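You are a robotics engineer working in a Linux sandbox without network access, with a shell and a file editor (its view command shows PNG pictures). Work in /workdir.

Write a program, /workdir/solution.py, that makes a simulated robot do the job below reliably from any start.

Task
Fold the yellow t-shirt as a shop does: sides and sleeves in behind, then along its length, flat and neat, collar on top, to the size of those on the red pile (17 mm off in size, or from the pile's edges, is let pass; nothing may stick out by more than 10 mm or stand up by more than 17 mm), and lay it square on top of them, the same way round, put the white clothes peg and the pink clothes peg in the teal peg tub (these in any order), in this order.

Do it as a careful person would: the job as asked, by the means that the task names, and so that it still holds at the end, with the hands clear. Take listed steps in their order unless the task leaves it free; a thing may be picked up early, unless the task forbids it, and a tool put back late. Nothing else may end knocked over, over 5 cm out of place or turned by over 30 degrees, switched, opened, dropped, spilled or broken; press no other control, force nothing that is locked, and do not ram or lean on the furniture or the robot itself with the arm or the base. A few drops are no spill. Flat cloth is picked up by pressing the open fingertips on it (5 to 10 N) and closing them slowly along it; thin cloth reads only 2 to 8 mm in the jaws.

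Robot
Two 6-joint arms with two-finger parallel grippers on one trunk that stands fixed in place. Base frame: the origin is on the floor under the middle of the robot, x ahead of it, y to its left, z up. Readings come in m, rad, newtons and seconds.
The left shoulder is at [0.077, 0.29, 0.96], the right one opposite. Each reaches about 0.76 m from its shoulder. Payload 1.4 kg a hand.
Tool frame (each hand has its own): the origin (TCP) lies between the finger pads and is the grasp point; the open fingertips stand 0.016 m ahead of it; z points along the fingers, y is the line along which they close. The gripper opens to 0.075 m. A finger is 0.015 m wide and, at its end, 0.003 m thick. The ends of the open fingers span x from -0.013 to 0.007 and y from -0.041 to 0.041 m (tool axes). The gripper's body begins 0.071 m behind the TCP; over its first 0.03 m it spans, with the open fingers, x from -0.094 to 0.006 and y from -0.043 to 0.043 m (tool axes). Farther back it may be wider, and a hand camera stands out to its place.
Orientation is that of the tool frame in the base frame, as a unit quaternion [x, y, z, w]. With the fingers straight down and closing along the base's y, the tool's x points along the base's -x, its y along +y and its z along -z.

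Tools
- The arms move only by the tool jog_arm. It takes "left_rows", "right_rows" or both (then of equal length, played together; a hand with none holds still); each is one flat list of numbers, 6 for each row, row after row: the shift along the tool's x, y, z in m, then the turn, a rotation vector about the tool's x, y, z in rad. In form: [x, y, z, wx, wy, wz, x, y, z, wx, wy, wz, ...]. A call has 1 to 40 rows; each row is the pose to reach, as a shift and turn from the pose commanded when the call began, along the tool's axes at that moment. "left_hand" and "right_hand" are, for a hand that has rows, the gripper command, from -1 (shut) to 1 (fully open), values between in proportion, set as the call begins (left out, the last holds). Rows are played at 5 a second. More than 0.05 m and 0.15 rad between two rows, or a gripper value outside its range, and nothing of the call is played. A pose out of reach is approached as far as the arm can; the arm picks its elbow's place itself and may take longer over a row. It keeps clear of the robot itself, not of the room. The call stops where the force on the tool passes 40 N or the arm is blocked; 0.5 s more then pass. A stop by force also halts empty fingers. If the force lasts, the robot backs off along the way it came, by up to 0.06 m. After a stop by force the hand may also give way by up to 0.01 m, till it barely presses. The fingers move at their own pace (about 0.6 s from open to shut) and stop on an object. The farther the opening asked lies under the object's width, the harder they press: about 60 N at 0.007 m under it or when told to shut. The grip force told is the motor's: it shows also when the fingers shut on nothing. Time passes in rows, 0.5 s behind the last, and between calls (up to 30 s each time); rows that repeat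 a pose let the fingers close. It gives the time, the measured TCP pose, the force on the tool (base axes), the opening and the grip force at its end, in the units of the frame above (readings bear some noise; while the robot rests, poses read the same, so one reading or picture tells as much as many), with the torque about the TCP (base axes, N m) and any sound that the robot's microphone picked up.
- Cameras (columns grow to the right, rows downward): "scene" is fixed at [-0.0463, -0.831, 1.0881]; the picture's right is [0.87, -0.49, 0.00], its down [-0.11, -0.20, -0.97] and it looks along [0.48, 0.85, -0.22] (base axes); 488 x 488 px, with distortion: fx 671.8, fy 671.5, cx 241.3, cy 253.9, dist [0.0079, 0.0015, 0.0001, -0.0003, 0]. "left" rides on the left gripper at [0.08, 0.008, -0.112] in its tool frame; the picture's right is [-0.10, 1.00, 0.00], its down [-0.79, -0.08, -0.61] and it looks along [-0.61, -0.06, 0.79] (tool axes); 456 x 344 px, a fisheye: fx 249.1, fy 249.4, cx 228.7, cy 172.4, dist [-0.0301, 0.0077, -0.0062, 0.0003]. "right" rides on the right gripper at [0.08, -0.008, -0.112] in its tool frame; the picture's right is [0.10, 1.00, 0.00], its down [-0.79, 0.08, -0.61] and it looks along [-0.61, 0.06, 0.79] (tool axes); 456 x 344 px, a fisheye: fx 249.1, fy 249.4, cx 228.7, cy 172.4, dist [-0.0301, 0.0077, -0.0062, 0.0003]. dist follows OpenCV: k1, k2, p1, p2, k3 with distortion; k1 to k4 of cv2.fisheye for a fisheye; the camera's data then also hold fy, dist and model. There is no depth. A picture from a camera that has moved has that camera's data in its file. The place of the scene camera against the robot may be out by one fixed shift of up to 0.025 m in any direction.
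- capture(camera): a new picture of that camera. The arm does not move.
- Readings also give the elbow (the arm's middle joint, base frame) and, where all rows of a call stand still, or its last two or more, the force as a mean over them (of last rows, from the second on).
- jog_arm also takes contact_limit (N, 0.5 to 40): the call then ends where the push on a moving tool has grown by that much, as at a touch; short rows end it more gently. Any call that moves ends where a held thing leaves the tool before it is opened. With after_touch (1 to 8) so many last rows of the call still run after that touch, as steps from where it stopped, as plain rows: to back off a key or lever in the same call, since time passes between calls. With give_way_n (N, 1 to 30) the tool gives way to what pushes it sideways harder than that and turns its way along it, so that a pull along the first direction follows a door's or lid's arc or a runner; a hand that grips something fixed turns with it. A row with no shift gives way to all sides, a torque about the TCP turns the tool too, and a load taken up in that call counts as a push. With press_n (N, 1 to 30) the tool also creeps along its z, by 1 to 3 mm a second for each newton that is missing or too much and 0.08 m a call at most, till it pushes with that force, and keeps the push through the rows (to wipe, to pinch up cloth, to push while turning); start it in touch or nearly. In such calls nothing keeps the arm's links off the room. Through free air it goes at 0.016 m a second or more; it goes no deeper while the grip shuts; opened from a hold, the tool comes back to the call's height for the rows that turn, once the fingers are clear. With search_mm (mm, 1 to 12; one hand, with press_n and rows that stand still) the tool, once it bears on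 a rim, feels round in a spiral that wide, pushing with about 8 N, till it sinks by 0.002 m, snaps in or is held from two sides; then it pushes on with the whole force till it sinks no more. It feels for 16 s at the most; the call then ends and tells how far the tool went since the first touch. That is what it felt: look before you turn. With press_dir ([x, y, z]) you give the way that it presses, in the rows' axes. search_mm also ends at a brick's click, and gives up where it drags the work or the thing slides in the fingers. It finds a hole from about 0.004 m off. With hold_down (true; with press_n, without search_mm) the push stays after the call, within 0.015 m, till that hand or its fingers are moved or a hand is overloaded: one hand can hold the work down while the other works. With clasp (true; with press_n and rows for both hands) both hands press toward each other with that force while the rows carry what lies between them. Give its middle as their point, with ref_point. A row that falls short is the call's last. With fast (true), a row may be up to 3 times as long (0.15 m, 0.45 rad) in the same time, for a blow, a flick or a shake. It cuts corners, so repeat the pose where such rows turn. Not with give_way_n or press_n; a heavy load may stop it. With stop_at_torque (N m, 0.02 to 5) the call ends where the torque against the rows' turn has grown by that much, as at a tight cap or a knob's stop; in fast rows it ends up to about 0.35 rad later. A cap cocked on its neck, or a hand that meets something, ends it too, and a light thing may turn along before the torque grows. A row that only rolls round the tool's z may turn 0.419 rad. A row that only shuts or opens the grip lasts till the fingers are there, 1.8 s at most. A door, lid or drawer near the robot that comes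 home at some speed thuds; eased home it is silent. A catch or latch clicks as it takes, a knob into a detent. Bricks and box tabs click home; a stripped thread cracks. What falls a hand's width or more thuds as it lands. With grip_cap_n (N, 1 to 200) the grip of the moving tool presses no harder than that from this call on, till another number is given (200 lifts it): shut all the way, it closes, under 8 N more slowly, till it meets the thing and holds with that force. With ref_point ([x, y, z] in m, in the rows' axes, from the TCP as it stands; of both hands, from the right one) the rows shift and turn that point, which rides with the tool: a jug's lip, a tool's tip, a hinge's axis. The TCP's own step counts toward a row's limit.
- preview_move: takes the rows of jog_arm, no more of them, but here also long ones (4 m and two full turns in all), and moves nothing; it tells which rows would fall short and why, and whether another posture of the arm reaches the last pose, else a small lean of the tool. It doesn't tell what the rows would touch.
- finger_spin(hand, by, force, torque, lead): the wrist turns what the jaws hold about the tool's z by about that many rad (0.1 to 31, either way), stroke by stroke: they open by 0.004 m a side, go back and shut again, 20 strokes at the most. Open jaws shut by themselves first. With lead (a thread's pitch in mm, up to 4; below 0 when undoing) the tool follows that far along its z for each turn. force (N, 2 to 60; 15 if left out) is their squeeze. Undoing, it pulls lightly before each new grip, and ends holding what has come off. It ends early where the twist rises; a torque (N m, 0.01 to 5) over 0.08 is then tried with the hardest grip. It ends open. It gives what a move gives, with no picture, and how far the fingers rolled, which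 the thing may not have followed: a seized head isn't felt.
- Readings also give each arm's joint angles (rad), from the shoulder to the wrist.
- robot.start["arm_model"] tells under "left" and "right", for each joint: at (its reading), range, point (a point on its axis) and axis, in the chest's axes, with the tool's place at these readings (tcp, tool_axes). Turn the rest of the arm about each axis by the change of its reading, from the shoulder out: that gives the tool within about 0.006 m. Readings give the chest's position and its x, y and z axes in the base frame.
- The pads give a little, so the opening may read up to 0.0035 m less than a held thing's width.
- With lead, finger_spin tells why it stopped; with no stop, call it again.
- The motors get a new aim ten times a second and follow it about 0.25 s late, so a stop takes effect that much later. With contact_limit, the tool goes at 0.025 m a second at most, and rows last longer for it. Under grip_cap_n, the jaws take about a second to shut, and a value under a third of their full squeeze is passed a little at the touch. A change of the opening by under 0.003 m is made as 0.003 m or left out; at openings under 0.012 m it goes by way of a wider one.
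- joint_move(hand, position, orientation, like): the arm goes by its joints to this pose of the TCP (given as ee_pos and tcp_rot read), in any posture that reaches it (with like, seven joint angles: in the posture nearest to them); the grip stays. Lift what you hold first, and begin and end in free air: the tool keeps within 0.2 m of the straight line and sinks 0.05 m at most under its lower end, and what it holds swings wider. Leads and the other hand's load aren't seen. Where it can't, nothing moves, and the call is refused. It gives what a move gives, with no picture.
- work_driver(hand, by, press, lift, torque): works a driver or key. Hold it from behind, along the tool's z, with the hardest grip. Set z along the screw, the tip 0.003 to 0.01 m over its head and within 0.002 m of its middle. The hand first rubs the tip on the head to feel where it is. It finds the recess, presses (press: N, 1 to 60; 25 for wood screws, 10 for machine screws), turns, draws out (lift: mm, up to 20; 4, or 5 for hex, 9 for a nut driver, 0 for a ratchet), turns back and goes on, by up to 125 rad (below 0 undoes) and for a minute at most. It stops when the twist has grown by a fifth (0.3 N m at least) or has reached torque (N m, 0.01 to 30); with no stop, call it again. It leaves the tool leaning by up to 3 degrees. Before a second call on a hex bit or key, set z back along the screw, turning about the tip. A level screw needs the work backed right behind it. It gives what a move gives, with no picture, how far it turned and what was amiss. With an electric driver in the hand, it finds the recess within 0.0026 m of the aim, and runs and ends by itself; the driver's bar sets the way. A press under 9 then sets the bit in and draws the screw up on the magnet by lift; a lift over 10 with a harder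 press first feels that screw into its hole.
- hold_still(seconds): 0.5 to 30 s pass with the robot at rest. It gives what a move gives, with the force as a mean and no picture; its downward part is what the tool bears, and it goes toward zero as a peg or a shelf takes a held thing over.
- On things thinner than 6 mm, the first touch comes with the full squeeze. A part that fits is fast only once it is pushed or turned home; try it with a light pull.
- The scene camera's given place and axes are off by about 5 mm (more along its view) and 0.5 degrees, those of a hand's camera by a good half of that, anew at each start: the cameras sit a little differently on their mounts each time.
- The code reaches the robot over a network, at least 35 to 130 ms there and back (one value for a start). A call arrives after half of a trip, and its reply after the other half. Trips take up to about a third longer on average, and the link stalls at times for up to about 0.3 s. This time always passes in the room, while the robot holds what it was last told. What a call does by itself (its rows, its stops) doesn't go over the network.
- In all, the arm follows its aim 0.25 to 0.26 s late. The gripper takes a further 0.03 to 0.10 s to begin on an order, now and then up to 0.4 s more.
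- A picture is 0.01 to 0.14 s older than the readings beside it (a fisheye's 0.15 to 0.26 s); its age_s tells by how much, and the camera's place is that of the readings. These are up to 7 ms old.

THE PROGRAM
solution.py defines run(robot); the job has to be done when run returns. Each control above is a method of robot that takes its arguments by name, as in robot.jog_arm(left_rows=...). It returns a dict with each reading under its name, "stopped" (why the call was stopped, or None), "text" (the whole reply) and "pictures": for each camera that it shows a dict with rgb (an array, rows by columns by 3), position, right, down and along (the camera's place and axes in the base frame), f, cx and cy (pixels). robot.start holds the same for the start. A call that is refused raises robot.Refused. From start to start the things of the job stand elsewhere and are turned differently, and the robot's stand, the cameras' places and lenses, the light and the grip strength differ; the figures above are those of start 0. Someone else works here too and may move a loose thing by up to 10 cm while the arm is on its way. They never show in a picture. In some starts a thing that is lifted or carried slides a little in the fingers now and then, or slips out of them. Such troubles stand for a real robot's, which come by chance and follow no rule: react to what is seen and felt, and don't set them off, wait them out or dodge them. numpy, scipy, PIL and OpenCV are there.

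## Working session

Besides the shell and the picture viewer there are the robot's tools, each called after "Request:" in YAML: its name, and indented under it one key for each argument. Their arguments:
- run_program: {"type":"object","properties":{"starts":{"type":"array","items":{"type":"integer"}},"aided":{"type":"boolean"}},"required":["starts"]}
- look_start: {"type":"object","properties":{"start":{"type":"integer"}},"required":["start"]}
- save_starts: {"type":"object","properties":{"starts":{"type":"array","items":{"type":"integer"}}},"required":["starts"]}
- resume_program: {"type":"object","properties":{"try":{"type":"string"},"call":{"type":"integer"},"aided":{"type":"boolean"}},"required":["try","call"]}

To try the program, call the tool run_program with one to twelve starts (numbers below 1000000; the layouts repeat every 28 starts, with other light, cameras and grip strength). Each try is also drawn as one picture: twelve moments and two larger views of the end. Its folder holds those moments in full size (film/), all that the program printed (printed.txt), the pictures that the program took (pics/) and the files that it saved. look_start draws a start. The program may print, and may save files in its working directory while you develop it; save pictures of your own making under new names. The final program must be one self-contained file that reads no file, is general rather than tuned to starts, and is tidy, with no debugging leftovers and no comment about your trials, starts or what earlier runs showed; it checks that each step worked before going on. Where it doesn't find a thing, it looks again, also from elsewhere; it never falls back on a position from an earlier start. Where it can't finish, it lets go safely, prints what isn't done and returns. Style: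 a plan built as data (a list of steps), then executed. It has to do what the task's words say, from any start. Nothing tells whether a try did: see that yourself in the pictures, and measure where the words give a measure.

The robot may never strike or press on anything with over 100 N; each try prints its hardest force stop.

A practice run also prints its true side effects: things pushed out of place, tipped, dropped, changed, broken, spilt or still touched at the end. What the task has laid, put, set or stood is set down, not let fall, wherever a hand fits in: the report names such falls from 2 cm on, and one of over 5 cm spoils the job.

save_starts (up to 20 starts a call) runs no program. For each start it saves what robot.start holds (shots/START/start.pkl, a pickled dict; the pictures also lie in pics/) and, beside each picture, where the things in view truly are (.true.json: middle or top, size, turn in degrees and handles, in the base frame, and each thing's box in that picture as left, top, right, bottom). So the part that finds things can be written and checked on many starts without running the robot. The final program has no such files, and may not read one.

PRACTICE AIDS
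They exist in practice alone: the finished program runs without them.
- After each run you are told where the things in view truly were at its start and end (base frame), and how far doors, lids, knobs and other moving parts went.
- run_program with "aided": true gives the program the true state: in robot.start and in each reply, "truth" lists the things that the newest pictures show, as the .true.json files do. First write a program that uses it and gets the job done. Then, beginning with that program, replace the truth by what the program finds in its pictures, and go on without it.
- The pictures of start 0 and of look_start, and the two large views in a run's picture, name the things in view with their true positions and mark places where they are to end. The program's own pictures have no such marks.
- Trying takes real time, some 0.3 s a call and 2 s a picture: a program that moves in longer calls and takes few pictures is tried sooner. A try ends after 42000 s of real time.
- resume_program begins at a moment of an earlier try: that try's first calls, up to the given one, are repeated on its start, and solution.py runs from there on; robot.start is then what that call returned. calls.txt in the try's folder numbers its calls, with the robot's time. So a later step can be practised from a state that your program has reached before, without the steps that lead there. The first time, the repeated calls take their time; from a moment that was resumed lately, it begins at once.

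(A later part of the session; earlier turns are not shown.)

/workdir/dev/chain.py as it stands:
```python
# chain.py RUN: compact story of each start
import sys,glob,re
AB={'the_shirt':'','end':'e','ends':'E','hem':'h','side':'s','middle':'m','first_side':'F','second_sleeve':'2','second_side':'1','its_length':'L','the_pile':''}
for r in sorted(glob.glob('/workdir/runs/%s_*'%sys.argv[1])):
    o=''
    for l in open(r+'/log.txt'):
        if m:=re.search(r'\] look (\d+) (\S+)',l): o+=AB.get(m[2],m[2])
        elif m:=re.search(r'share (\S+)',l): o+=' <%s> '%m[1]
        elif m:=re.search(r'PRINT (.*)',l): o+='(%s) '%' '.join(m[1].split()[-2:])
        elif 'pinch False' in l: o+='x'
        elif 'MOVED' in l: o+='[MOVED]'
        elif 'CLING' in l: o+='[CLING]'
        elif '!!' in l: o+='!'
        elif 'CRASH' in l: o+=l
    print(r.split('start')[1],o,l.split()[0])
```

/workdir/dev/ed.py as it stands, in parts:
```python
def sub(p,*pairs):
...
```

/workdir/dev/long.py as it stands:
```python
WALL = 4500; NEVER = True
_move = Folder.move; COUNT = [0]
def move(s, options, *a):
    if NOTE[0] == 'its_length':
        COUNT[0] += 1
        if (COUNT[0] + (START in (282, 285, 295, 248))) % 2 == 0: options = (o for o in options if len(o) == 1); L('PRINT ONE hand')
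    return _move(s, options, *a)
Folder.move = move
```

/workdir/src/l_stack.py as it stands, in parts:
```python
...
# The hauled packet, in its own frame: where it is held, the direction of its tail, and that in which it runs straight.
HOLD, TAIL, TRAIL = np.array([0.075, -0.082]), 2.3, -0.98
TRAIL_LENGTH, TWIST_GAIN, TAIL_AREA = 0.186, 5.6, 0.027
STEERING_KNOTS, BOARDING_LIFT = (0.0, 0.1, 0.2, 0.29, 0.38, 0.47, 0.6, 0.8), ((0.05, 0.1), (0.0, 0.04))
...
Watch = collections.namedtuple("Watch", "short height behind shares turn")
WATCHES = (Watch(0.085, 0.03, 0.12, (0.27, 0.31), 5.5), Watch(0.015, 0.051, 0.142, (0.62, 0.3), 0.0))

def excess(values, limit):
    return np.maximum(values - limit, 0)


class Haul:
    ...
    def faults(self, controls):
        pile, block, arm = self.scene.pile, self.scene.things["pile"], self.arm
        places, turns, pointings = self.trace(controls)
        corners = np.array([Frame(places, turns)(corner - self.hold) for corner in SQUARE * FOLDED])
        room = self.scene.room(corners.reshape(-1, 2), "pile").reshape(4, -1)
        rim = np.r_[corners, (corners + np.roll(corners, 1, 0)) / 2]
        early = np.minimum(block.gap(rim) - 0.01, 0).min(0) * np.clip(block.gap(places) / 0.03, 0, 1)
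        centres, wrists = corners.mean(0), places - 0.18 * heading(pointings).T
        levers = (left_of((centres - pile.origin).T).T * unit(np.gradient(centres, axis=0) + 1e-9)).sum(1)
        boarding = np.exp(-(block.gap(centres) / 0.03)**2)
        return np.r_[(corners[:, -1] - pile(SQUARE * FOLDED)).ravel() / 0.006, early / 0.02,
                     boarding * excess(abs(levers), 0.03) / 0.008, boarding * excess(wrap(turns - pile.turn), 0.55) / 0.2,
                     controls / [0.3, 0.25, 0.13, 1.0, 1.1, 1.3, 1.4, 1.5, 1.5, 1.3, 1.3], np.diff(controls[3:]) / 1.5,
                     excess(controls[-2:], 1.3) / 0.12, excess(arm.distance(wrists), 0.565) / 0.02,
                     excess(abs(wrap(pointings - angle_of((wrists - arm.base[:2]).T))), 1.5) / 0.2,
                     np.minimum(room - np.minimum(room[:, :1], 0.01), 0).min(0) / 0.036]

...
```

```bash
cd /workdir && echo 'WALL = 4000; NEVER = True' > dev/long.py && cat dev/ed.py && cat dev/lever.py && python3 - <<'P'
exec(open('dev/ed.py').read())
sub('src/l', "boarding * excess(abs(levers), 0.03) / 0.008", "boarding * excess(abs(levers), 0.045) / 0.008",
 "excess(controls[-2:], 1.3) / 0.12,", "excess(controls[3:5], 0.0) / 0.3, excess(controls[-2:], 1.3) / 0.12,")
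P
python3 dev/path.py 253r 202r 220r 246r 248r 212r 213r 219r 226l 229l 239l 212l
```

```text
def sub(p,*pairs):
    import glob
    p=glob.glob('/workdir/'+p+'*')[0]; s=open(p).read()
    for a,b in zip(pairs[::2],pairs[1::2]):
        if isinstance(a,tuple): i=s.index(a[0]); j=s.index(a[1],i) if a[1] else len(s); s=s[:i]+b+s[j:]
        else:
            assert a in s,(p,a); s=s.replace(a,b)
    open(p,'w').write(s)
exec(open('/workdir/dev/off.py').read())
import re
B=Block((0,0),0,FOLDED/2,1)
def levers(Q,T):
    C=Frame(Q,T)(-HOLD); d=unit(np.gradient(C,axis=0)); lev=-(C[:,0]*d[:,1]-C[:,1]*d[:,0]); g=np.minimum.accumulate(B.gap(C)); F=Frame(Q,T)(SQUARE[0]*FOLDED-HOLD)
    return 'lever %s turn %s'%((np.interp([-.04,0,.04],-g,lev)*1000).round().astype(int),np.interp([-.08,-.04,0],-g,T).round(2))
if __name__=='__main__':
 for r in sorted(glob.glob('runs/05[0245-9]_start*')):
    t=open(r+'/log.txt').read(); LK=None
    for part in t.split('STEP lay it on')[1:]:
        part=part.split('STEP spread')[0]
        if ' seen ' not in part: continue
        LK=LK or pickle.load(open(r+'/looks.pkl','rb')); N=[int(n) for n in re.findall(r'\] look (\d+) ',part)]
        l=[LK[n-1]['haul'] for n in [N[0]-1]+N if 'haul' in LK[n-1]]
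        if not l: continue
        l=l[0]; Q=l['places']; T=[wrap(l['turn'])]; d=np.diff(Q,axis=0)
        for s,a,pt in zip(norm(d),angle_of(d.T),l['point'][1:]): T.append(T[-1]+s*(np.sin(a-T[-1]+1)/.186+5.9*wrap(pt-l['entry']-T[-1])))
        a,b=(LK[n-1]['truth'].get('folded red t-shirt') for n in (N[0]-1,N[-1])); print(r[-3:],int(r[-3:])%28,levers(Q,np.array(T)),round(b['yaw']-a['yaw'],1))
253r 1 [(0.15, 12.7, 1.4)] lever [87 39 34] turn [1.19 0.93 0.61]
  253 r 0.15 L0.72 [[-0.06, 0.11, 1.11, -0.54], [0.02, 0.05, 0.59, -0.33], [0.08, -0.01, 0.38, -0.21]]
202r 6 [(0.15, 11.8, 1.5)] lever [81 42 34] turn [0.92 0.77 0.57]
  202 r 0.15 L0.88 [[-0.06, 0.1, 0.91, -0.52], [0.02, 0.05, 0.54, -0.27], [0.08, -0.01, 0.38, -0.15]]
220r 24 [(0.15, 12.1, 1.3)] lever [84 41 34] turn [1.01 0.83 0.59]
  220 r 0.15 L0.79 [[-0.06, 0.1, 1.0, -0.53], [0.02, 0.05, 0.56, -0.3], [0.08, -0.01, 0.38, -0.18]]
246r 22 [(0.15, 8.7, 1.1)] lever [76 39 32] turn [0.89 0.7  0.51]
  246 r 0.15 L0.70 [[-0.06, 0.11, 0.87, -0.51], [0.02, 0.05, 0.49, -0.21], [0.08, -0.01, 0.35, -0.11]]
248r 24 [(0.15, 11.8, 1.3)] lever [85 40 34] turn [1.02 0.83 0.59]
  248 r 0.15 L0.79 [[-0.06, 0.11, 0.99, -0.53], [0.02, 0.05, 0.56, -0.29], [0.08, -0.01, 0.38, -0.17]]
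212r 16 [(-0.1, 25.3, 1.8)] lever [51 44 35] turn [0.54 0.49 0.44]
  212 r -0.10 L0.61 [[-0.11, 0.02, 0.61, -0.6], [-0.01, 0.01, 0.46, -0.6], [0.07, -0.01, 0.36, -0.43]]
213r 17 [(-0.35, 6.4, 1.6)] lever [48 31 20] turn [0.36 0.29 0.23]
  213 r -0.35 L0.53 [[-0.1, 0.11, 0.43, -0.46], [-0.02, 0.05, 0.25, -0.26], [0.04, -0.0, 0.16, -0.16]]
219r 23 [(0.15, 6.4, 2.2)] lever [68 36 27] turn [0.73 0.57 0.42]
  219 r 0.15 L0.74 [[-0.06, 0.13, 0.74, -0.42], [0.01, 0.06, 0.41, -0.15], [0.07, -0.0, 0.28, -0.07]]
226l 2 [(-0.55, 9.3, 2.2)] lever [61 34 23] turn [0.69 0.49 0.37]
  226 l -0.55 L0.80 [[-0.06, 0.14, 0.72, -0.46], [0.01, 0.06, 0.37, -0.14], [0.06, -0.0, 0.25, -0.05]]
229l 5 [(-0.55, 10.7, 2.0)] lever [62 37 29] turn [0.76 0.54 0.41]
  229 l -0.55 L0.82 [[-0.06, 0.13, 0.76, -0.45], [0.01, 0.06, 0.4, -0.16], [0.07, -0.0, 0.29, -0.07]]
239l 15 [(-0.55, 13.6, 2.0)] lever [62 32 17] turn [0.62 0.44 0.33]
  239 l -0.55 L0.96 [[-0.06, 0.14, 0.68, -0.49], [0.01, 0.07, 0.35, -0.13], [0.06, -0.0, 0.22, -0.04]]
212l 16 [(-0.55, 15.7, 1.7)] lever [42 12 -2] turn [0.4  0.24 0.09]
  212 l -0.55 L0.80 [[-0.07, 0.14, 0.51, -0.47], [-0.01, 0.06, 0.16, -0.28], [0.02, -0.02, -0.04, -0.17]]
```

```bash
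cd /workdir && python3 - <<'P'
exec(open('dev/ed.py').read())
sub('src/l', "boarding * excess(abs(levers), 0.045) / 0.008", "boarding**2 * excess(abs(levers), 0.055) / 0.006")
P
python3 dev/path.py 253r 202r 220r 246r 248r 212r 213r 219r 226l 229l 239l 212l; python3 dev/lever.py
```

```text
253r 1 [(0.15, 11.4, 1.4)] lever [97 48 35] turn [1.2  0.96 0.68]
  253 r 0.15 L0.73 [[-0.05, 0.11, 1.11, -0.53], [0.03, 0.05, 0.62, -0.29], [0.09, -0.01, 0.39, -0.17]]
202r 6 [(0.15, 10.7, 1.5)] lever [90 52 37] turn [0.92 0.79 0.63]
  202 r 0.15 L0.88 [[-0.06, 0.1, 0.9, -0.51], [0.03, 0.05, 0.58, -0.23], [0.09, -0.01, 0.39, -0.12]]
220r 24 [(0.15, 10.8, 1.3)] lever [95 50 36] turn [1.03 0.87 0.66]
  220 r 0.15 L0.80 [[-0.05, 0.11, 0.99, -0.52], [0.03, 0.05, 0.6, -0.25], [0.09, -0.01, 0.39, -0.14]]
246r 22 [(0.15, 7.9, 1.1)] lever [88 49 34] turn [0.91 0.74 0.57]
  246 r 0.15 L0.70 [[-0.06, 0.12, 0.89, -0.51], [0.02, 0.06, 0.53, -0.2], [0.08, -0.0, 0.35, -0.1]]
248r 24 [(0.15, 10.6, 1.3)] lever [94 50 36] turn [1.01 0.86 0.65]
  248 r 0.15 L0.79 [[-0.06, 0.11, 0.98, -0.52], [0.03, 0.05, 0.59, -0.25], [0.09, -0.01, 0.39, -0.14]]
212r 16 [(-0.1, 25.2, 1.8)] lever [52 45 36] turn [0.54 0.49 0.44]
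  212 r -0.10 L0.61 [[-0.11, 0.02, 0.6, -0.6], [-0.01, 0.01, 0.46, -0.6], [0.07, -0.01, 0.36, -0.43]]
213r 17 [(-0.35, 6.4, 1.6)] lever [49 31 20] turn [0.36 0.29 0.23]
  213 r -0.35 L0.53 [[-0.1, 0.11, 0.44, -0.46], [-0.02, 0.05, 0.25, -0.26], [0.04, -0.0, 0.16, -0.16]]
219r 23 [(0.15, 5.9, 2.2)] lever [81 47 31] turn [0.81 0.67 0.53]
  219 r 0.15 L0.73 [[-0.06, 0.12, 0.8, -0.37], [0.02, 0.06, 0.5, -0.14], [0.07, -0.0, 0.33, -0.07]]
226l 2 [(-0.55, 9.0, 2.1)] lever [74 47 30] turn [0.8  0.61 0.48]
  226 l -0.55 L0.79 [[-0.06, 0.13, 0.79, -0.43], [0.02, 0.06, 0.47, -0.14], [0.07, -0.0, 0.31, -0.06]]
229l 5 [(-0.55, 10.4, 1.9)] lever [72 46 30] turn [0.81 0.61 0.48]
  229 l -0.55 L0.81 [[-0.06, 0.13, 0.81, -0.44], [0.01, 0.06, 0.47, -0.18], [0.07, -0.0, 0.3, -0.09]]
239l 15 [(-0.55, 13.5, 1.9)] lever [77 44 18] turn [0.69 0.52 0.42]
  239 l -0.55 L0.95 [[-0.06, 0.14, 0.72, -0.48], [0.01, 0.07, 0.42, -0.13], [0.06, 0.0, 0.25, -0.04]]
212l 16 [(-0.55, 15.7, 1.7)] lever [42 12 -2] turn [0.4  0.24 0.09]
  212 l -0.55 L0.80 [[-0.07, 0.14, 0.51, -0.47], [-0.01, 0.06, 0.16, -0.28], [0.02, -0.02, -0.04, -0.17]]
176 8 lever [71 48 38] turn [0.62 0.55 0.48] 0.0
177 9 lever [79 53 29] turn [0.68 0.6  0.51] 0.0
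185 17 lever [49 32 30] turn [0.45 0.37 0.28] 0.0
189 21 lever [53 37 28] turn [0.51 0.43 0.37] 0.0
190 22 lever [85 76 55] turn [0.69 0.63 0.62] -8.0
191 23 lever [72 49 33] turn [0.57 0.5  0.41] 0.0
198 2 lever [100  76  57] turn [0.87 0.77 0.64] 0.0
199 3 lever [40 18 13] turn [0.51 0.4  0.28] 0.0
200 4 lever [83 56 25] turn [0.78 0.7  0.61] 0.0
200 4 lever [85 59 28] turn [0.78 0.7  0.62] 0.0
202 6 lever [96 69 47] turn [0.89 0.83 0.7 ] -16.0
202 6 lever [99 73 50] turn [0.95 0.87 0.75] -3.0
203 7 lever [93 66 35] turn [0.88 0.78 0.66] 0.0
207 11 lever [49 24 19] turn [0.46 0.37 0.29] 0.0
208 12 lever [68 41 32] turn [0.67 0.57 0.45] 0.0
210 14 lever [50 28 25] turn [0.48 0.38 0.27] 0.0
212 16 lever [67 53 53] turn [0.45 0.41 0.38] 0.0
213 17 lever [44 30 26] turn [0.44 0.37 0.29] 0.0
215 19 lever [38 18 16] turn [0.51 0.42 0.31] 0.0
215 19 lever [63 42 36] turn [0.54 0.47 0.4 ] 0.0
216 20 lever [56 36 27] turn [0.52 0.43 0.36] 0.0
217 21 lever [43 32 21] turn [0.48 0.38 0.35] 0.0
219 23 lever [46 22 12] turn [0.55 0.46 0.35] 0.0
220 24 lever [99 77 52] turn [0.86 0.81 0.74] 0.0
220 24 lever [94 72 48] turn [0.86 0.8  0.73] -1.0
226 2 lever [-20 -30 -30] turn [ 0.52  0.11 -0.07] 0.0
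240 16 lever [56 31 11] turn [0.44 0.28 0.11] 0.0
246 22 lever [84 66 45] turn [0.94 0.83 0.72] 0.0
246 22 lever [81 63 45] turn [0.92 0.81 0.69] 0.0
253 1 lever [90 69 53] turn [1.14 0.99 0.84] -15.0
282 2 lever [60 48 31] turn [0.64 0.53 0.43] 0.0
```

```bash
cd /workdir && python3 - <<'P'
exec(open('dev/ed.py').read())
sub('src/l', "boarding**2 * excess(abs(levers), 0.055) / 0.006", "boarding**2 * excess(abs(levers), 0.05) / 0.006",
"excess(controls[3:5], 0.0) / 0.3,", "excess(abs(controls[3:5]), 0.25) / 0.15,")
P
python3 dev/path.py 253r 202r 220r 246r 248r 212r 213r 219r 226l 229l 239l 212l; grep -n "BOARDING" -r old/src055/l_stack.py
```

```text
253r 1 [(-0.1, 16.1, 1.2)] lever [95 47 24] turn [1.19 0.9  0.52]
  253 r -0.10 L0.72 [[-0.07, 0.13, 1.19, -0.57], [0.0, 0.07, 0.61, -0.47], [0.05, -0.0, 0.24, -0.32]]
202r 6 [(-0.1, 14.6, 1.3)] lever [97 45 22] turn [0.97 0.79 0.49]
  202 r -0.10 L0.88 [[-0.07, 0.12, 0.99, -0.55], [0.0, 0.07, 0.53, -0.38], [0.05, -0.0, 0.22, -0.24]]
220r 24 [(-0.1, 14.6, 1.1)] lever [97 44 22] turn [1.05 0.83 0.5 ]
  220 r -0.10 L0.80 [[-0.07, 0.13, 1.06, -0.55], [0.0, 0.07, 0.56, -0.4], [0.05, -0.0, 0.22, -0.27]]
246r 22 [(0.15, 10.5, 1.2)] lever [89 41 20] turn [0.95 0.72 0.45]
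  246 r 0.15 L0.69 [[-0.07, 0.13, 0.98, -0.54], [0.0, 0.07, 0.5, -0.35], [0.05, -0.0, 0.2, -0.22]]
248r 24 [(-0.1, 14.3, 1.1)] lever [100  44  22] turn [1.06 0.85 0.5 ]
  248 r -0.10 L0.79 [[-0.07, 0.13, 1.07, -0.55], [0.0, 0.07, 0.55, -0.4], [0.05, -0.0, 0.22, -0.26]]
212r 16 [(-0.1, 39.7, 1.7)] lever [76 51 26] turn [0.55 0.53 0.47]
  212 r -0.10 L0.65 [[-0.11, 0.0, 0.5, -0.6], [-0.02, 0.03, 0.52, -0.6], [0.05, -0.01, 0.31, -0.43]]
213r 17 [(-0.35, 6.6, 1.3)] lever [54 32 15] turn [0.33 0.27 0.22]
  213 r -0.35 L0.54 [[-0.1, 0.11, 0.4, -0.47], [-0.02, 0.06, 0.24, -0.26], [0.04, -0.01, 0.13, -0.16]]
219r 23 [(0.15, 6.7, 2.1)] lever [66 27 11] turn [0.64 0.47 0.31]
  219 r 0.15 L0.74 [[-0.07, 0.14, 0.68, -0.48], [0.0, 0.07, 0.34, -0.18], [0.04, -0.0, 0.15, -0.09]]
226l 2 [(-0.55, 9.5, 2.3)] lever [59 24  9] turn [0.6  0.41 0.27]
  226 l -0.55 L0.81 [[-0.06, 0.15, 0.68, -0.49], [0.0, 0.07, 0.31, -0.16], [0.04, -0.0, 0.14, -0.07]]
229l 5 [(-0.55, 11.0, 2.1)] lever [59 25  9] turn [0.6  0.41 0.27]
  229 l -0.55 L0.84 [[-0.06, 0.15, 0.68, -0.48], [0.0, 0.07, 0.31, -0.16], [0.04, -0.0, 0.14, -0.07]]
239l 15 [(-0.55, 13.8, 2.0)] lever [56 23  9] turn [0.58 0.39 0.26]
  239 l -0.55 L0.97 [[-0.06, 0.15, 0.66, -0.5], [0.0, 0.07, 0.3, -0.15], [0.04, -0.0, 0.14, -0.06]]
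212l 16 [(-0.55, 15.3, 1.8)] lever [42 11 -3] turn [0.39 0.23 0.08]
  212 l -0.55 L0.80 [[-0.07, 0.14, 0.5, -0.47], [-0.01, 0.06, 0.15, -0.28], [0.02, -0.02, -0.05, -0.17]]
10:BOARDING, BOARDING_LENGTH, BOARDING_LIFT = np.array([-0.085, 0.125, 0.72]), 0.27, ((0.05, 0.1), (0.0, 0.04))
54:        unboarded = np.clip(np.maximum(block.gap(places), (to_go - BOARDING_LENGTH) / 3) / 0.03, 0, 1)
57:        boarding = [np.interp(-BOARDING_LENGTH, -to_go, v) for v in poses.T]
58:        arc = np.r_[(boarding - BOARDING) / [0.025, 0.025, 0.12], np.maximum(controls[3:5], 0) / 0.3]
75:        heights = np.interp(gaps, (0.05, 0.11), (1, 0)) * (PILE_HEIGHT + np.interp(gone[::-1], *BOARDING_LIFT))
```

View /workdir/pics/tmp.png

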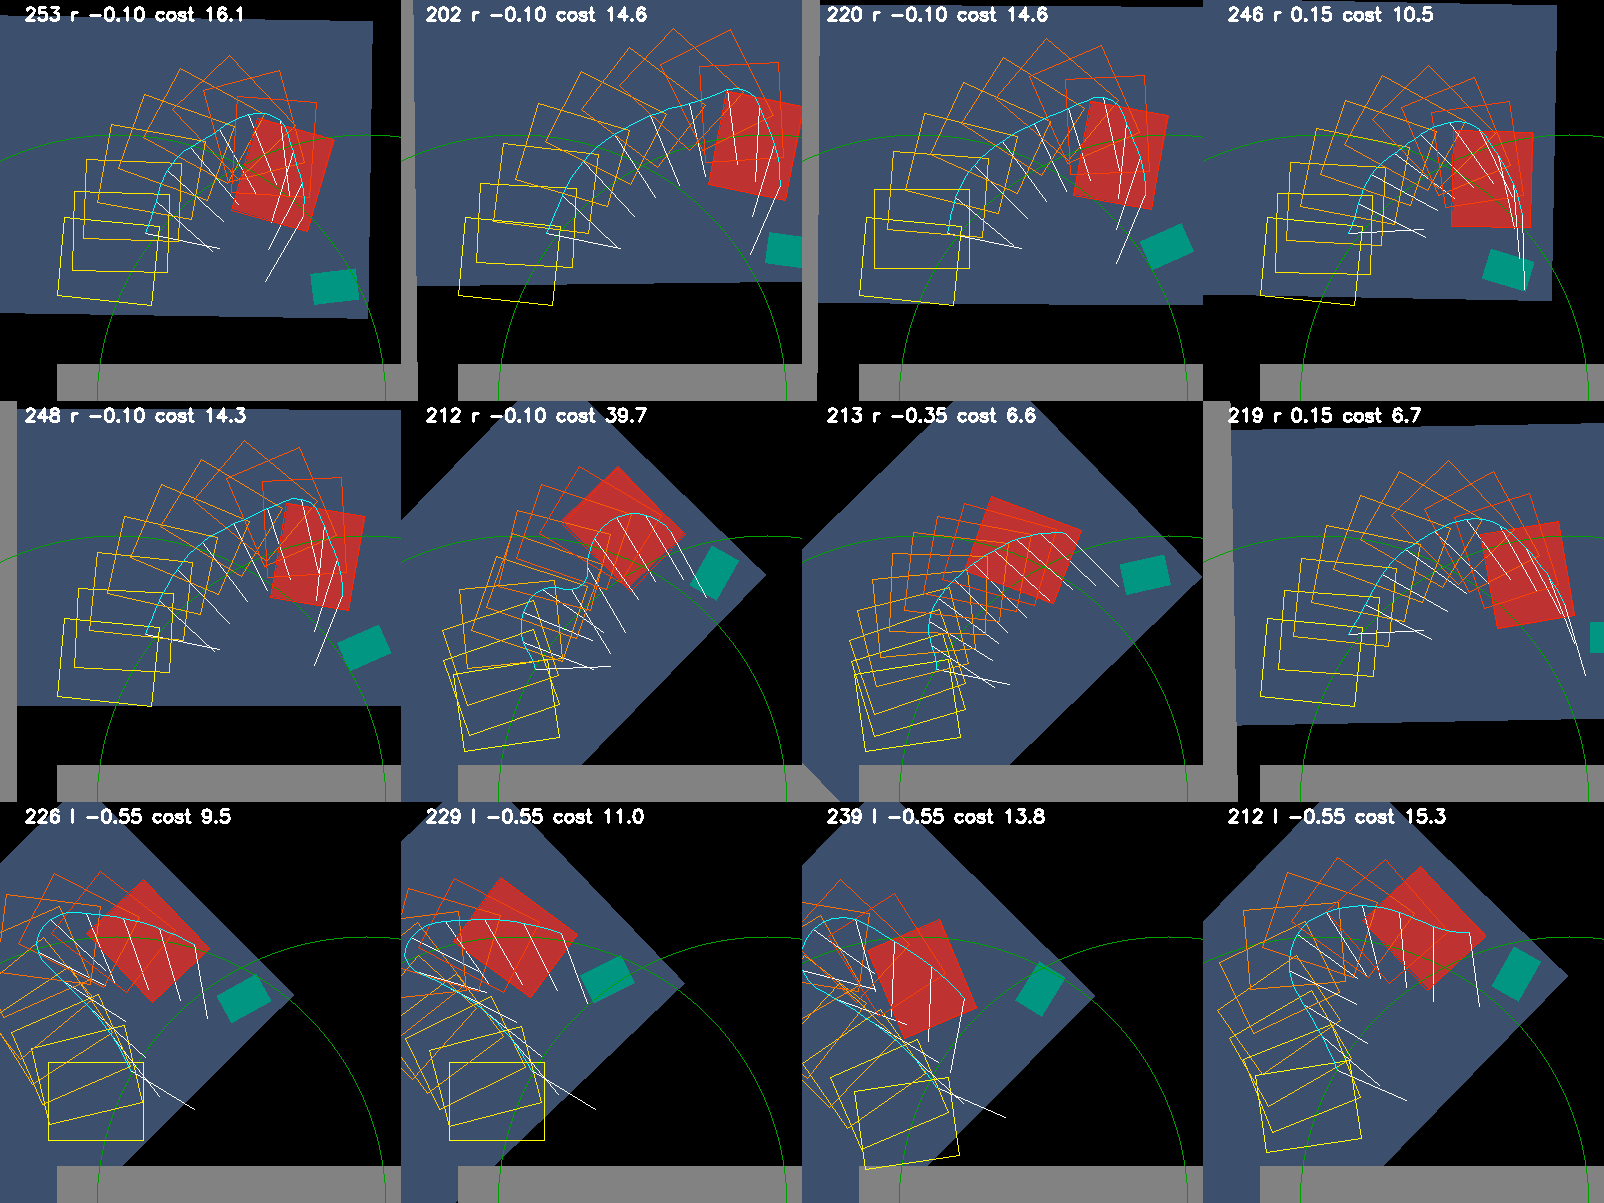

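```bash
cd /workdir && python3 - <<'P'
exec(open('dev/ed.py').read())
sub('src/l', "excess(abs(controls[3:5]), 0.25) / 0.15,", "excess(abs(controls[3:5]), 0.3) / 0.19,",
"Watch(0.085, 0.03, 0.12, (0.27, 0.31), 5.5), Watch(0.015, 0.051, 0.142, (0.62, 0.3), 0.0)", "Watch(0.085, 0.03, 0.12, (0.25, 0.35), 2.5), Watch(0.015, 0.051, 0.14, (0.7, 0.25), 0.0)",
"np.array([0.075, -0.082]), 2.3, -0.98", "np.array([0.074, -0.081]), 2.3, -1.0", "0.186, 5.6, 0.027", "0.186, 5.7, 0.027")
P
python3 dev/path.py 253r 202r 246r 219r 226l; python3 dev/chain.py 055; cat dev/seq.py
```

```text
253r 1 [(-0.1, 16.4, 1.3)] lever [97 48 29] turn [1.2  0.93 0.56]
  253 r -0.10 L0.72 [[-0.07, 0.13, 1.2, -0.57], [0.0, 0.07, 0.62, -0.46], [0.05, -0.0, 0.27, -0.31]]
202r 6 [(-0.1, 14.7, 1.2)] lever [100  48  26] turn [0.98 0.81 0.53]
  202 r -0.10 L0.88 [[-0.07, 0.12, 0.99, -0.55], [0.01, 0.07, 0.55, -0.37], [0.05, -0.0, 0.25, -0.23]]
246r 22 [(0.15, 10.9, 1.3)] lever [91 45 23] turn [0.96 0.75 0.49]
  246 r 0.15 L0.69 [[-0.07, 0.13, 0.98, -0.54], [0.0, 0.07, 0.52, -0.35], [0.05, -0.0, 0.23, -0.22]]
219r 23 [(0.15, 6.7, 2.0)] lever [75 33 12] turn [0.64 0.5  0.34]
  219 r 0.15 L0.74 [[-0.07, 0.14, 0.68, -0.48], [0.01, 0.07, 0.38, -0.18], [0.05, -0.0, 0.17, -0.08]]
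226l 2 [(-0.55, 9.7, 2.3)] lever [69 30 11] turn [0.61 0.44 0.31]
  226 l -0.55 L0.81 [[-0.06, 0.15, 0.68, -0.49], [0.01, 0.07, 0.35, -0.16], [0.05, -0.0, 0.17, -0.07]]
240 xeEhssF22L <0.76> (shirt DEV) meEeEeEhssF22(ONE hand) L(pile's size) ee(wall)  [4616|1052|c611]
242 xeEheEeEeEee!xEEeEeEeEeEeE(spread out) E(wall)  [4643|1049|c575]
246 eEhssF22L(pile's size) meEs(of reach) sF22(ONE hand) L(pile's size) eeEeEssF22L <1.00> (stands up) (wall)  [5201|1168|c706]
248 eEsss(lies twisted) eExssss(lies twisted) eeEeEeeeeeeeeeE(wall)  [4557|1051|c571]
253 eEhssF22L[MOVED] <1.87> (pile's size) meeeeEeEexEEhssF22(ONE hand) L(pile's size) (wall)  [4863|1094|c620]
254 eEhseEeE!seEeEeeEeEexEEeE(spread out) Ee(wall)  [4529|1088|c587]
257 eeEeEeEeEeEseEseEseEseE(spread out) x(the shirt) F(lies twisted) eE(wall)  [4623|1036|c584]
267 eEhmeEexEEeEeEexEEexEEeEeE(spread out) xEEe(wall)  [4581|1038|c569]
270 eEheeEeEeEs(lies twisted) eEeEs(lies twisted) eEeEeEeEe(wall)  [4650|1042|c560]
282 eExhxhxheEeeeEeEeeEeEsx(the shirt) F(lies twisted) eEsF22(ONE hand) L <1.44> (pile's size) (wall)  [4808|1034|c621]
285 eeEheEseEseEseEeEseEseE(spread out) s(wall)  [4555|1044|c577]
295 eEhmeEexEEeEexEEexEEeEexEEex(spread out) EexEE(wall)  [4654|1083|c590]
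# seq.py RUN size cols start:first-last ...: looks with the grips that were then taken
exec(open('/workdir/dev/off.py').read())
import re
ims=[]; N=int(sys.argv[2])
for a in sys.argv[4:]:
    s,rg=a.split(':'); r=glob.glob('/workdir/runs/%s_start%s'%(sys.argv[1],s))[0]; lo,hi=map(int,rg.split('-')); Ls=pickle.load(open(r+'/looks.pkl','rb'))
    parts=re.split(r'\] look (?=\d+ )',open(r+'/log.txt').read())
    for k in range(lo,hi+1):
        g=Grid(Ls[k-1]['c'],.3,.6/N); im=top_view(views_of(Ls[k-1]),g,.005)[0].clip(0,255).astype(np.uint8)[:N,:N].copy(); m=re.findall(r' try (\w+) (.*)',parts[k])
        if Ls[k-1]['K'] is not None:
            for i,p in enumerate(Ls[k-1]['K'][:5]): cv2.putText(im,'hHsSn'[i],tuple(g.pixels(p).astype(int)),0,.4,(255,0,0),1)
        for p in re.findall(r'\[.*?\]',m[-1][1] if m else ''): cv2.circle(im,tuple(g.pixels(np.array(eval(p))).astype(int)),4,(0,0,255),-1)
        cv2.putText(im,'%s/%d>%s'%(s,k,m[-1][0] if m else ''),(3,14),0,.5,(255,255,255),1); ims.append(cv2.resize(im,(N,N)))
save('tmp',tile(ims,int(sys.argv[3])))
```

```bash
cd /workdir && python3 dev/seq.py 055 266 6 254:2-13 257:3-14
```

```text
(no output)
```

View /workdir/pics/tmp.png

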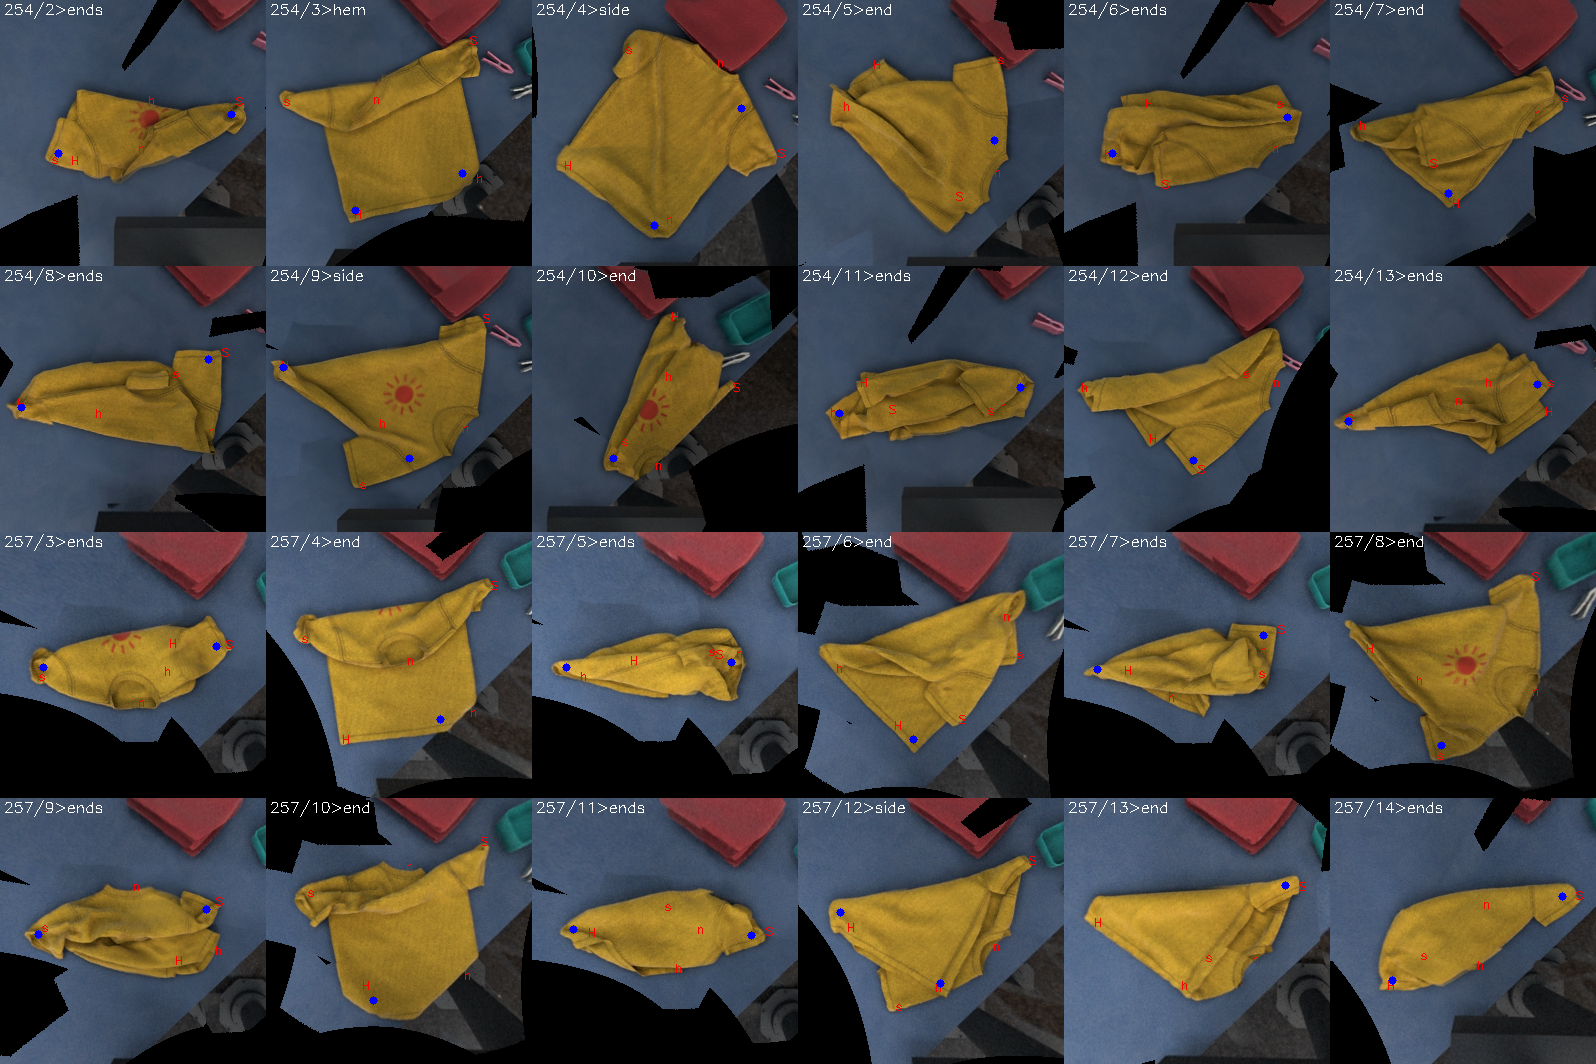

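```bash
cd /workdir && cat src/i_sight.py src/g_scene.py; grep -v "^\[.*\] *call" runs/055_start257/log.txt | sed -n 25,75p | cut -c1-220
```

```text
# ---------------------------------------------------------------- seeing the shirt

FLANKS = {side: SLOPES[side] + SLEEVES[side] + SIDES[side] for side in (1, -1)}
CORNERS = {side: SIDES[side] + HEMS[side] for side in (1, -1)}
OPEN_SHOULDER = COLLAR + SLOPES[-1]
OPEN_HALF = COLLAR + FLANKS[-1] + HEMS[-1]
WHOLE_SHIRT = BODY + SLEEVES[1] + SLEEVES[-1]
PINCH_DEPTH, HEM_DEPTH = 0.027, 0.033


class Grip:
    """Where the inner finger stands on the cloth, the direction in which the outer one closes, and its leeway."""

    def __init__(self, place, closing, twist):
        self.place, self.closing, self.twist = place, closing, twist

    def suited_to(self, arm):
        """The grip crossing the rim as obliquely as this arm needs to reach it."""
        swivel = min(np.linspace(-0.9, 0.9, 13), key=lambda turn: abs(turn) - 40 * min(
            arm.spare_pinch(self.place, self.closing + turn, self.twist) + 0.01, 0))
        inward = PINCH_DEPTH * heading(self.closing)
        return Grip(self.place + (np.cos(swivel) - 1) * inward + np.sin(swivel) / 2 * left_of(inward),
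                    self.closing + swivel, self.twist)


class Sight:
    """The shirt from above: its outline, where the print on its chest shows, and what is `seen` at all."""

    def __init__(self, outline, colours, seen):
        self.outline, self.seen = outline, seen
        inside = ndimage.binary_erosion(outline.mask, iterations=4)
        self.print = outline.grid.all_places()[ndimage.binary_opening(colours.print & inside)]
        near = seen & (ndimage.distance_transform_edt(outline.mask == 0) * outline.grid.cell < 0.05)
        self.pegs = {name: outline.grid.all_places()[ndimage.binary_opening(colours.things[name] & near)] for name in PEGS}

    def face_up(self, frame):
        return (norm(self.print - frame(0.0, 0.283)) < 0.08).sum() * self.outline.grid.cell**2 > 1.5e-4

    def pose(self):
        """The frame in which the flat shirt explains most of the outline."""
        patterns = (BODY, *FLANKS.values(), CORNERS[1] + CORNERS[-1])
        frames = [frame for pattern in patterns for frame in self.outline.find(pattern, 5)]
        return max(frames, key=lambda frame: self.shows(WHOLE_SHIRT, frame))

    def shows(self, pattern, frame):
        return self.outline.agreement(pattern, frame, 0.008)

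    def edge_grip(self, index, twist, depth=PINCH_DEPTH):
        """A grip across the rim at one of its points."""
        points = self.outline.points
        along = points[(index + 7) % len(points)] - points[index - 7]
        inward = left_of(unit(along))
        return Grip(points[index] + depth * inward, angle_of(inward), twist)

    def grip_near(self, place, twist):
        return self.edge_grip(norm(self.outline.points - place).argmin(), twist)

    def hem_grip(self, frame, side):
        """A grip at this corner of the hem; None if the rim has no corner thereabouts."""
        points = frame.local(self.outline.points) * [side, 1]
        off = norm(points - (HALF_BODY, 0.0))
        index = np.where(off < 0.16, points @ (0.7, -1.0), -np.inf).argmax()
        return self.edge_grip(index, 0.8) if off[index] < 0.12 else None

    def open_side(self):
        """The frames that go with the hem's corner and with the shoulder on the side x < 0; None unless both show."""
        yokes = [self.outline.refine(OPEN_SHOULDER, frame, 0.008)
                 for pattern in (OPEN_SHOULDER + SLEEVES[-1], OPEN_HALF) for frame in self.outline.find(pattern, 5)]
        yoke = max(yokes, key=lambda frame: self.shows(OPEN_SHOULDER, frame) + 2 * self.shows(WHOLE_SHIRT, frame))
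        for hem in self.outline.find(CORNERS[-1], 16):
            if (min(self.shows(CORNERS[-1], hem), self.shows(OPEN_SHOULDER, yoke)) > 0.72
                    and abs(wrap(hem.turn - yoke.turn)) < 0.6 and norm(hem(-0.11, 0.25) - yoke(-0.11, 0.25)) < 0.05):
                return hem, yoke
        return None

    def line_grips(self, frames, lines):
        """Grips at the hem and at the shoulder of the open side, so far from the shirt's middle."""
        for frame, line, sign, depth in zip(frames, lines, (1, -1), (HEM_DEPTH, PINCH_DEPTH)):
            points = frame.local(self.outline.points)
            edge = (sign * points[abs(points[:, 0] + line) < 0.003, 1]).min()
            yield Grip(frame(-line, sign * (edge + depth)), frame.turn + sign * np.pi / 2, 0.3)

    def plainer_side(self, frame):
        return max(FLANKS, key=lambda side: self.shows(FLANKS[side], frame))

    def shows_shoulder(self, frame, side):
        return norm(self.outline.points - frame(side * 0.13, 0.398)).min() < 0.035

    def grip_far_from(self, place):
        return self.edge_grip(norm(self.outline.points - place).argmax(), 0.7, 0.03)


class Eyes:
    """Looks for the shirt where it is expected, and farther afield till all of it is seen; views serve till a grasp."""

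    def __init__(self, rig, scene):
        self.rig, self.scene = rig, scene

    def sight(self, views, centre, height):
        grid = Grid(centre, 0.45, 0.0015)
        image, seen = top_view(views, grid, height)
        colours, on_table = Colours(image), self.scene.on_table(grid.all_places())
        mask = ndimage.binary_opening((colours.shirt | colours.print) & seen & on_table, iterations=2)
        return Sight(Outline(mask, grid), colours, seen) if mask.sum() * grid.cell**2 > 0.004 else None

    def look(self, height=0.005):
        centre, views = self.scene.shirt.mean(0), self.scene.shirt_views
        places = np.vstack([centre + (self.scene.shirt[k::1 + k] - centre) * share
                            for k, share in enumerate((1.0, 0.75, 0.5, 0.25))])
        for turn in range(5):
            size = norm(places - places.mean(0)).max()
            if turn or not views:
                views += self.rig.look_at(self.rig.by_distance(places.mean(0))[0], places, 1 + min(int(size / 0.11), 3))
            sight = self.sight(views, centre, height)
            if sight is None:
                places = self.scene.spots(0.07, [0.0]).origin
                continue
            outline, grid = sight.outline, sight.outline.grid
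            whole = np.r_[outline.points, grid.all_places()[::10, ::10][outline.mask[::10, ::10] > 0]]
            cut = whole[~grid.sample(ndimage.binary_erosion(sight.seen, iterations=5), whole)]
            if not len(cut):
                self.scene.shirt = outline.widened(0.03)[::10]
                return sight
            places, centre = disc(cut[len(cut) // 2], 0.1), outline.centre
        raise Trouble("the yellow shirt is not to be seen")


# ---------------------------------------------------------------- the things on the table

PEGS = ("white peg", "pink peg")
SIZES = {"white peg": (0.07, 0.021, 0.016), "pink peg": (0.07, 0.021, 0.016), "tub": (0.11, 0.075, 0.04)}
FOLDED, PILE_HEIGHT = np.array([0.189, 0.229]), 0.042


def long_axis(outline):
    m = cv2.moments(np.float32(outline) * 1000)
    return np.arctan2(2 * m["mu11"], m["mu20"] - m["mu02"]) / 2


def shared_outline(views, grid, height, colour):
    """The outline, at this height, of what has the colour in every view that sees it."""
    mask, seen = True, False
    for view in views:
        image, quality = rectify(view, grid, height)
        mask, seen = mask & (colour(Colours(image)) | (quality <= 0)), seen | (quality > 0)
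    mask = ndimage.binary_opening(mask & seen, iterations=2)
    if mask.sum() * grid.cell**2 < 0.002:
        raise Trouble("a thing is not where it was seen before")
    return Outline(mask, grid)


class Scene:
    """Where the things lie, and where the table is free."""

    def __init__(self, rig):
        self.rig, self.survey = rig, Survey(rig)
        self.things = {}
        self.pile = self.shirt = None
        self.shirt_views = []

    def explore(self):
        self.survey = Survey(self.rig)
        self.survey.run()
        self.map_table()
        self.find_pile()
        for name in SIZES:
            self.locate(name)

    def map_table(self):
        """Finds the shirt, and beyond it where the table's other things begin."""
        grid = Grid((0.45, 0.25), 0.75, 0.01)
        places = grid.all_places()[self.survey.margin(grid.all_places()) > 0.03]
        counts = np.zeros((len(places), 3))
        for view in self.survey.views:
            colours = Colours(view.image())
            masks = np.dstack([view.clear(), colours.table, colours.shirt]) & view.clear()[..., None]
            at = np.clip(view.pixels(on_plane(places, 0.0)), 0, [455, 343]).astype(int)
            counts += masks[at[:, 1], at[:, 0]]
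        seen, bare, yellow = counts.T
        shirt = (yellow > 0.5 * seen) & (yellow > 3)
        if not shirt.any():
            raise Trouble("the yellow shirt is not in sight")
        table = Frame(np.median(places[shirt], axis=0), self.survey.table[0])
        self.shirt = disc(table.origin, 0.17)
        along = table.local(places)[:, 1]
        taken = np.sort(np.r_[along[(bare < 0.3 * seen) & (along > 0.3) & (places[:, 0] > 0.22)], [0.7] * 9])
        self.things["others"] = Block(table(0.0, taken[8] + 0.49), table.turn, (1.0, 0.5), TABLE + 0.3)
        for arm, columns in self.rig.outlooks.items():
            clear = (self.things["others"].gap(bodies(arm.base, columns[0])[3]) - BALLS).min(1) > 0.02
            self.rig.outlooks[arm] = [column[clear] for column in columns]

    def find_pile(self):
        place = self.survey.places["pile"]
        for arm in self.rig.by_distance(place):
            views = self.rig.look_round(arm, disc(place, 0.17), 3)
            outline = shared_outline(views, Grid(place, 0.2, 0.001), 0.025, lambda colours: colours.things["pile"])
            collar = outline.find(COLLAR)[0]
            if outline.agreement(COLLAR, collar, 0.003) > 0.75:
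                self.pile = Frame(Packet(outline, collar.turn).frame.origin, collar.turn)
                self.things["pile"] = Block(self.pile.origin, collar.turn, FOLDED / 2, TABLE + PILE_HEIGHT)
                return
        raise Trouble("the collar of the red pile is not to be seen")

    def sightings(self, name, place):
        for radius in (0.07, 0.3):
            for arm in self.rig.by_distance(place):
                for view in self.rig.look_round(arm, disc(place, radius), 3):
                    for outline in find_landmark(view, Colours(view.image()), name, 0.6):
                        if self.on_table(centroid(outline)) and self.things["pile"].gap(centroid(outline)) > 0.008:
                            yield outline

    def locate(self, name):
        """Looks for a peg or the tub, first where it last was, till it is seen from close by."""
        for _ in range(4):
            last = self.survey.places[name]
            outline = next(self.sightings(name, last), None)
            if outline is None:
                break
            place = self.survey.places[name] = centroid(outline)
            if norm(place - last) < 0.03:
                size = np.array(SIZES[name])
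                self.things[name] = Block(place, long_axis(outline), size[:2] / 2, TABLE + size[2])
                return self.things[name]
        raise Trouble(f"the {name} is not to be seen")

    def on_table(self, places):
        return (self.survey.margin(places) > -0.02) & (self.things["others"].gap(places) > -0.02)

    def level(self, places):
        """The height of what lies under all of these places, or None at the pile's edge."""
        gaps = self.things["pile"].gap(np.array(places))
        return 0.0 if gaps.min() > 0.012 else PILE_HEIGHT if gaps.max() < -0.012 else None

    def blocks(self, *but):
        return [block for name, block in self.things.items() if name not in but]

    def gap(self, places, *but):
        return np.min([block.gap(places) for block in self.blocks(*but) + TRUNK[:1]], 0)

    def room(self, places, *but):
        """How far these places are from the table's edges, the robot and the things."""
        return np.minimum(self.survey.margin(places), self.gap(places, *but))

    def spots(self, step, turns):
        """Frames all over the table."""
        places = Grid((0.45, 0.1), 0.65, step).all_places().reshape(-1, 2)
        places = places[self.on_table(places)]
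        return Frame(np.repeat(places, len(turns), 0), np.tile(turns, len(places)))


[156|161|c134]  try end [0.481, 0.407]
[158|161|c134]   lay [0.425, 0.162] 5.12
[161|165|c135]   course l 57 41 0.9 
[224|172|c140]   pinch True [3.3] [[8.0, 1.0, 3.0]]
[369|182|c142]   follow True [2.7] [[-2.0, 2.0, 0.0]]
[369|182|c142]   open from [2.7]
[395|190|c150] look 2 end 0.051 [0.313, 0.383] h49
[395|190|c150]   pose [0.385, 0.4] 1.7  [0.0, 0.15, 0.03, 0.35]
[395|190|c150]  try end [0.242, 0.514]
[397|190|c150]   lay [0.412, 0.65] 1.6
[400|195|c151]   course l 58 48 1.0 
[461|202|c156]   pinch True [3.3] [[-1.0, 4.0, 5.0]]
[591|212|c158]   follow True [3.0] [[1.0, -3.0, -0.0]]
[591|212|c158]   open from [3.0]
[623|222|c166] look 3 end 0.058 [0.422, 0.423] h46
[623|222|c166]   pose [0.75, 0.473] 1.68 up [0.71, 0.2, 0.52, 0.18]
[623|222|c166]  try ends [0.463, 0.235] [0.417, 0.625]
[625|222|c166]   lay [0.575, 0.188] 0.24
[628|226|c167]   course rl 44 110 1.2 
[679|233|c172]   pinch True [2.7, 3.0] [[0.0, -8.0, 1.0], [2.0, 7.0, 3.0]]
[755|240|c173]   follow True [2.7, 3.0] [[-4.0, -0.0, 0.0], [-1.0, -2.0, -0.0]]
[755|240|c173]   open from [2.7, 3.0]
[782|252|c182] look 4 ends 0.099 [0.378, 0.376] h43
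[782|252|c182]   pose [0.219, 0.353] 4.84  [0.0, 0.45, 0.42, 0.59]
[782|252|c182]  try hem [0.255, 0.282] [0.225, 0.492]
[784|252|c182]   lay [0.288, 0.5] 2.4
[787|256|c183]   course rl 55 381 6.1 r:gap3@54=6 r:gap1@54=5 r:pz@54=4
[787|256|c183]   lay [0.262, 0.5] 2.56
[788|256|c183]   course rl 55 833 12.3 r:gap5@54=12 r:gap1@52=7 r:py@53=5
[788|256|c183]   lay [0.262, 0.538] 2.48
[788|256|c183]   course rl 55 3123 22.6 r:gap5@54=23 r:py@54=21 r:px@54=11
[788|256|c183]   lay [0.288, 0.475] 2.56
[789|256|c183]   course rl 55 275 2.3 
[791|256|c184]    ?? right hand would fall short: row 28 (row 28: the arm would meet the other arm; short by 0.015 m and 4.573 rad; another posture of the arm reaches the last pose)
[791|256|c184]   lay [0.288, 0.538] 2.32
[792|256|c184]   course rl 55 2780 22.0 r:py@54=22 r:gap9@54=15 r:gap3@54=14
[792|256|c184]  try end [0.255, 0.282]
[794|256|c184]   lay [0.412, 0.65] 1.6
[794|256|c184]   course l 55 43 1.3 
[843|268|c189]   pinch True [1.8] [[-8.0, -1.0, 4.0]]
[942|278|c191]   follow True [1.8] [[0.0, -2.0, -0.0]]
[942|278|c191]   open from [1.8]
[980|287|c199] look 5 end 0.046 [0.42, 0.388] h74
[980|287|c199]   pose [0.353, 0.384] 4.64  [0.0, 0.19, 0.04, 0.35]
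[980|287|c199]  try ends [0.426, 0.238] [0.413, 0.611]
[982|287|c199]   lay [0.575, 0.188] 0.24
[985|292|c200]   course rl 44 102 1.2 
[1063|299|c205]   pinch True [2.7, 3.6] [[0.0, -8.0, 3.0], [3.0, 6.0, 5.0]]
[1187|305|c206]   follow True [2.4, 3.3] [[-1.0, -0.0, -0.0], [-1.0, -0.0, 0.0]]
[1187|305|c206]   open from [2.4, 3.3]
[1220|315|c213] look 6 ends 0.086 [0.427, 0.346] h48
```

```bash
cd /workdir && cat dev/lays.py; python3 dev/lays.py 226 229 239 242
```

```text
# lays.py scenes...: where each lay would be put
exec(open('/workdir/dev/mock.py').read().split("def to_packet")[0])
IMS=[]
for n in map(int,sys.argv[1:]):
    sc=scene_of(n); rig=sc.rig; A={a.side:a for a in rig.arms}
    G=Grid((.45,.25),.6,.003); IM=draw_scene(sc,G); cv2.putText(IM,'%d (%d)'%(n,n%28),(5,20),0,.7,(255,255,255),2)
    for lay,col in ((side_lay((.125,.39),(.13,.016),.145,*BEFORE_FOLDING),(255,255,0)),(folding_lay(.38),(255,255,255)),(hem_lay(.29),(0,255,255)),(diagonal_lay(.49),(255,0,255))):
        f=next(lay.frames(sc,A)); draw(f(lay.rim.points),col)
        for h in lay.hands.values(): cv2.circle(IM,tuple(G.pixels(f(h)).astype(int)),3,col,-1)
    IMS.append(IM)
save('tmp',tile(IMS,4))
```

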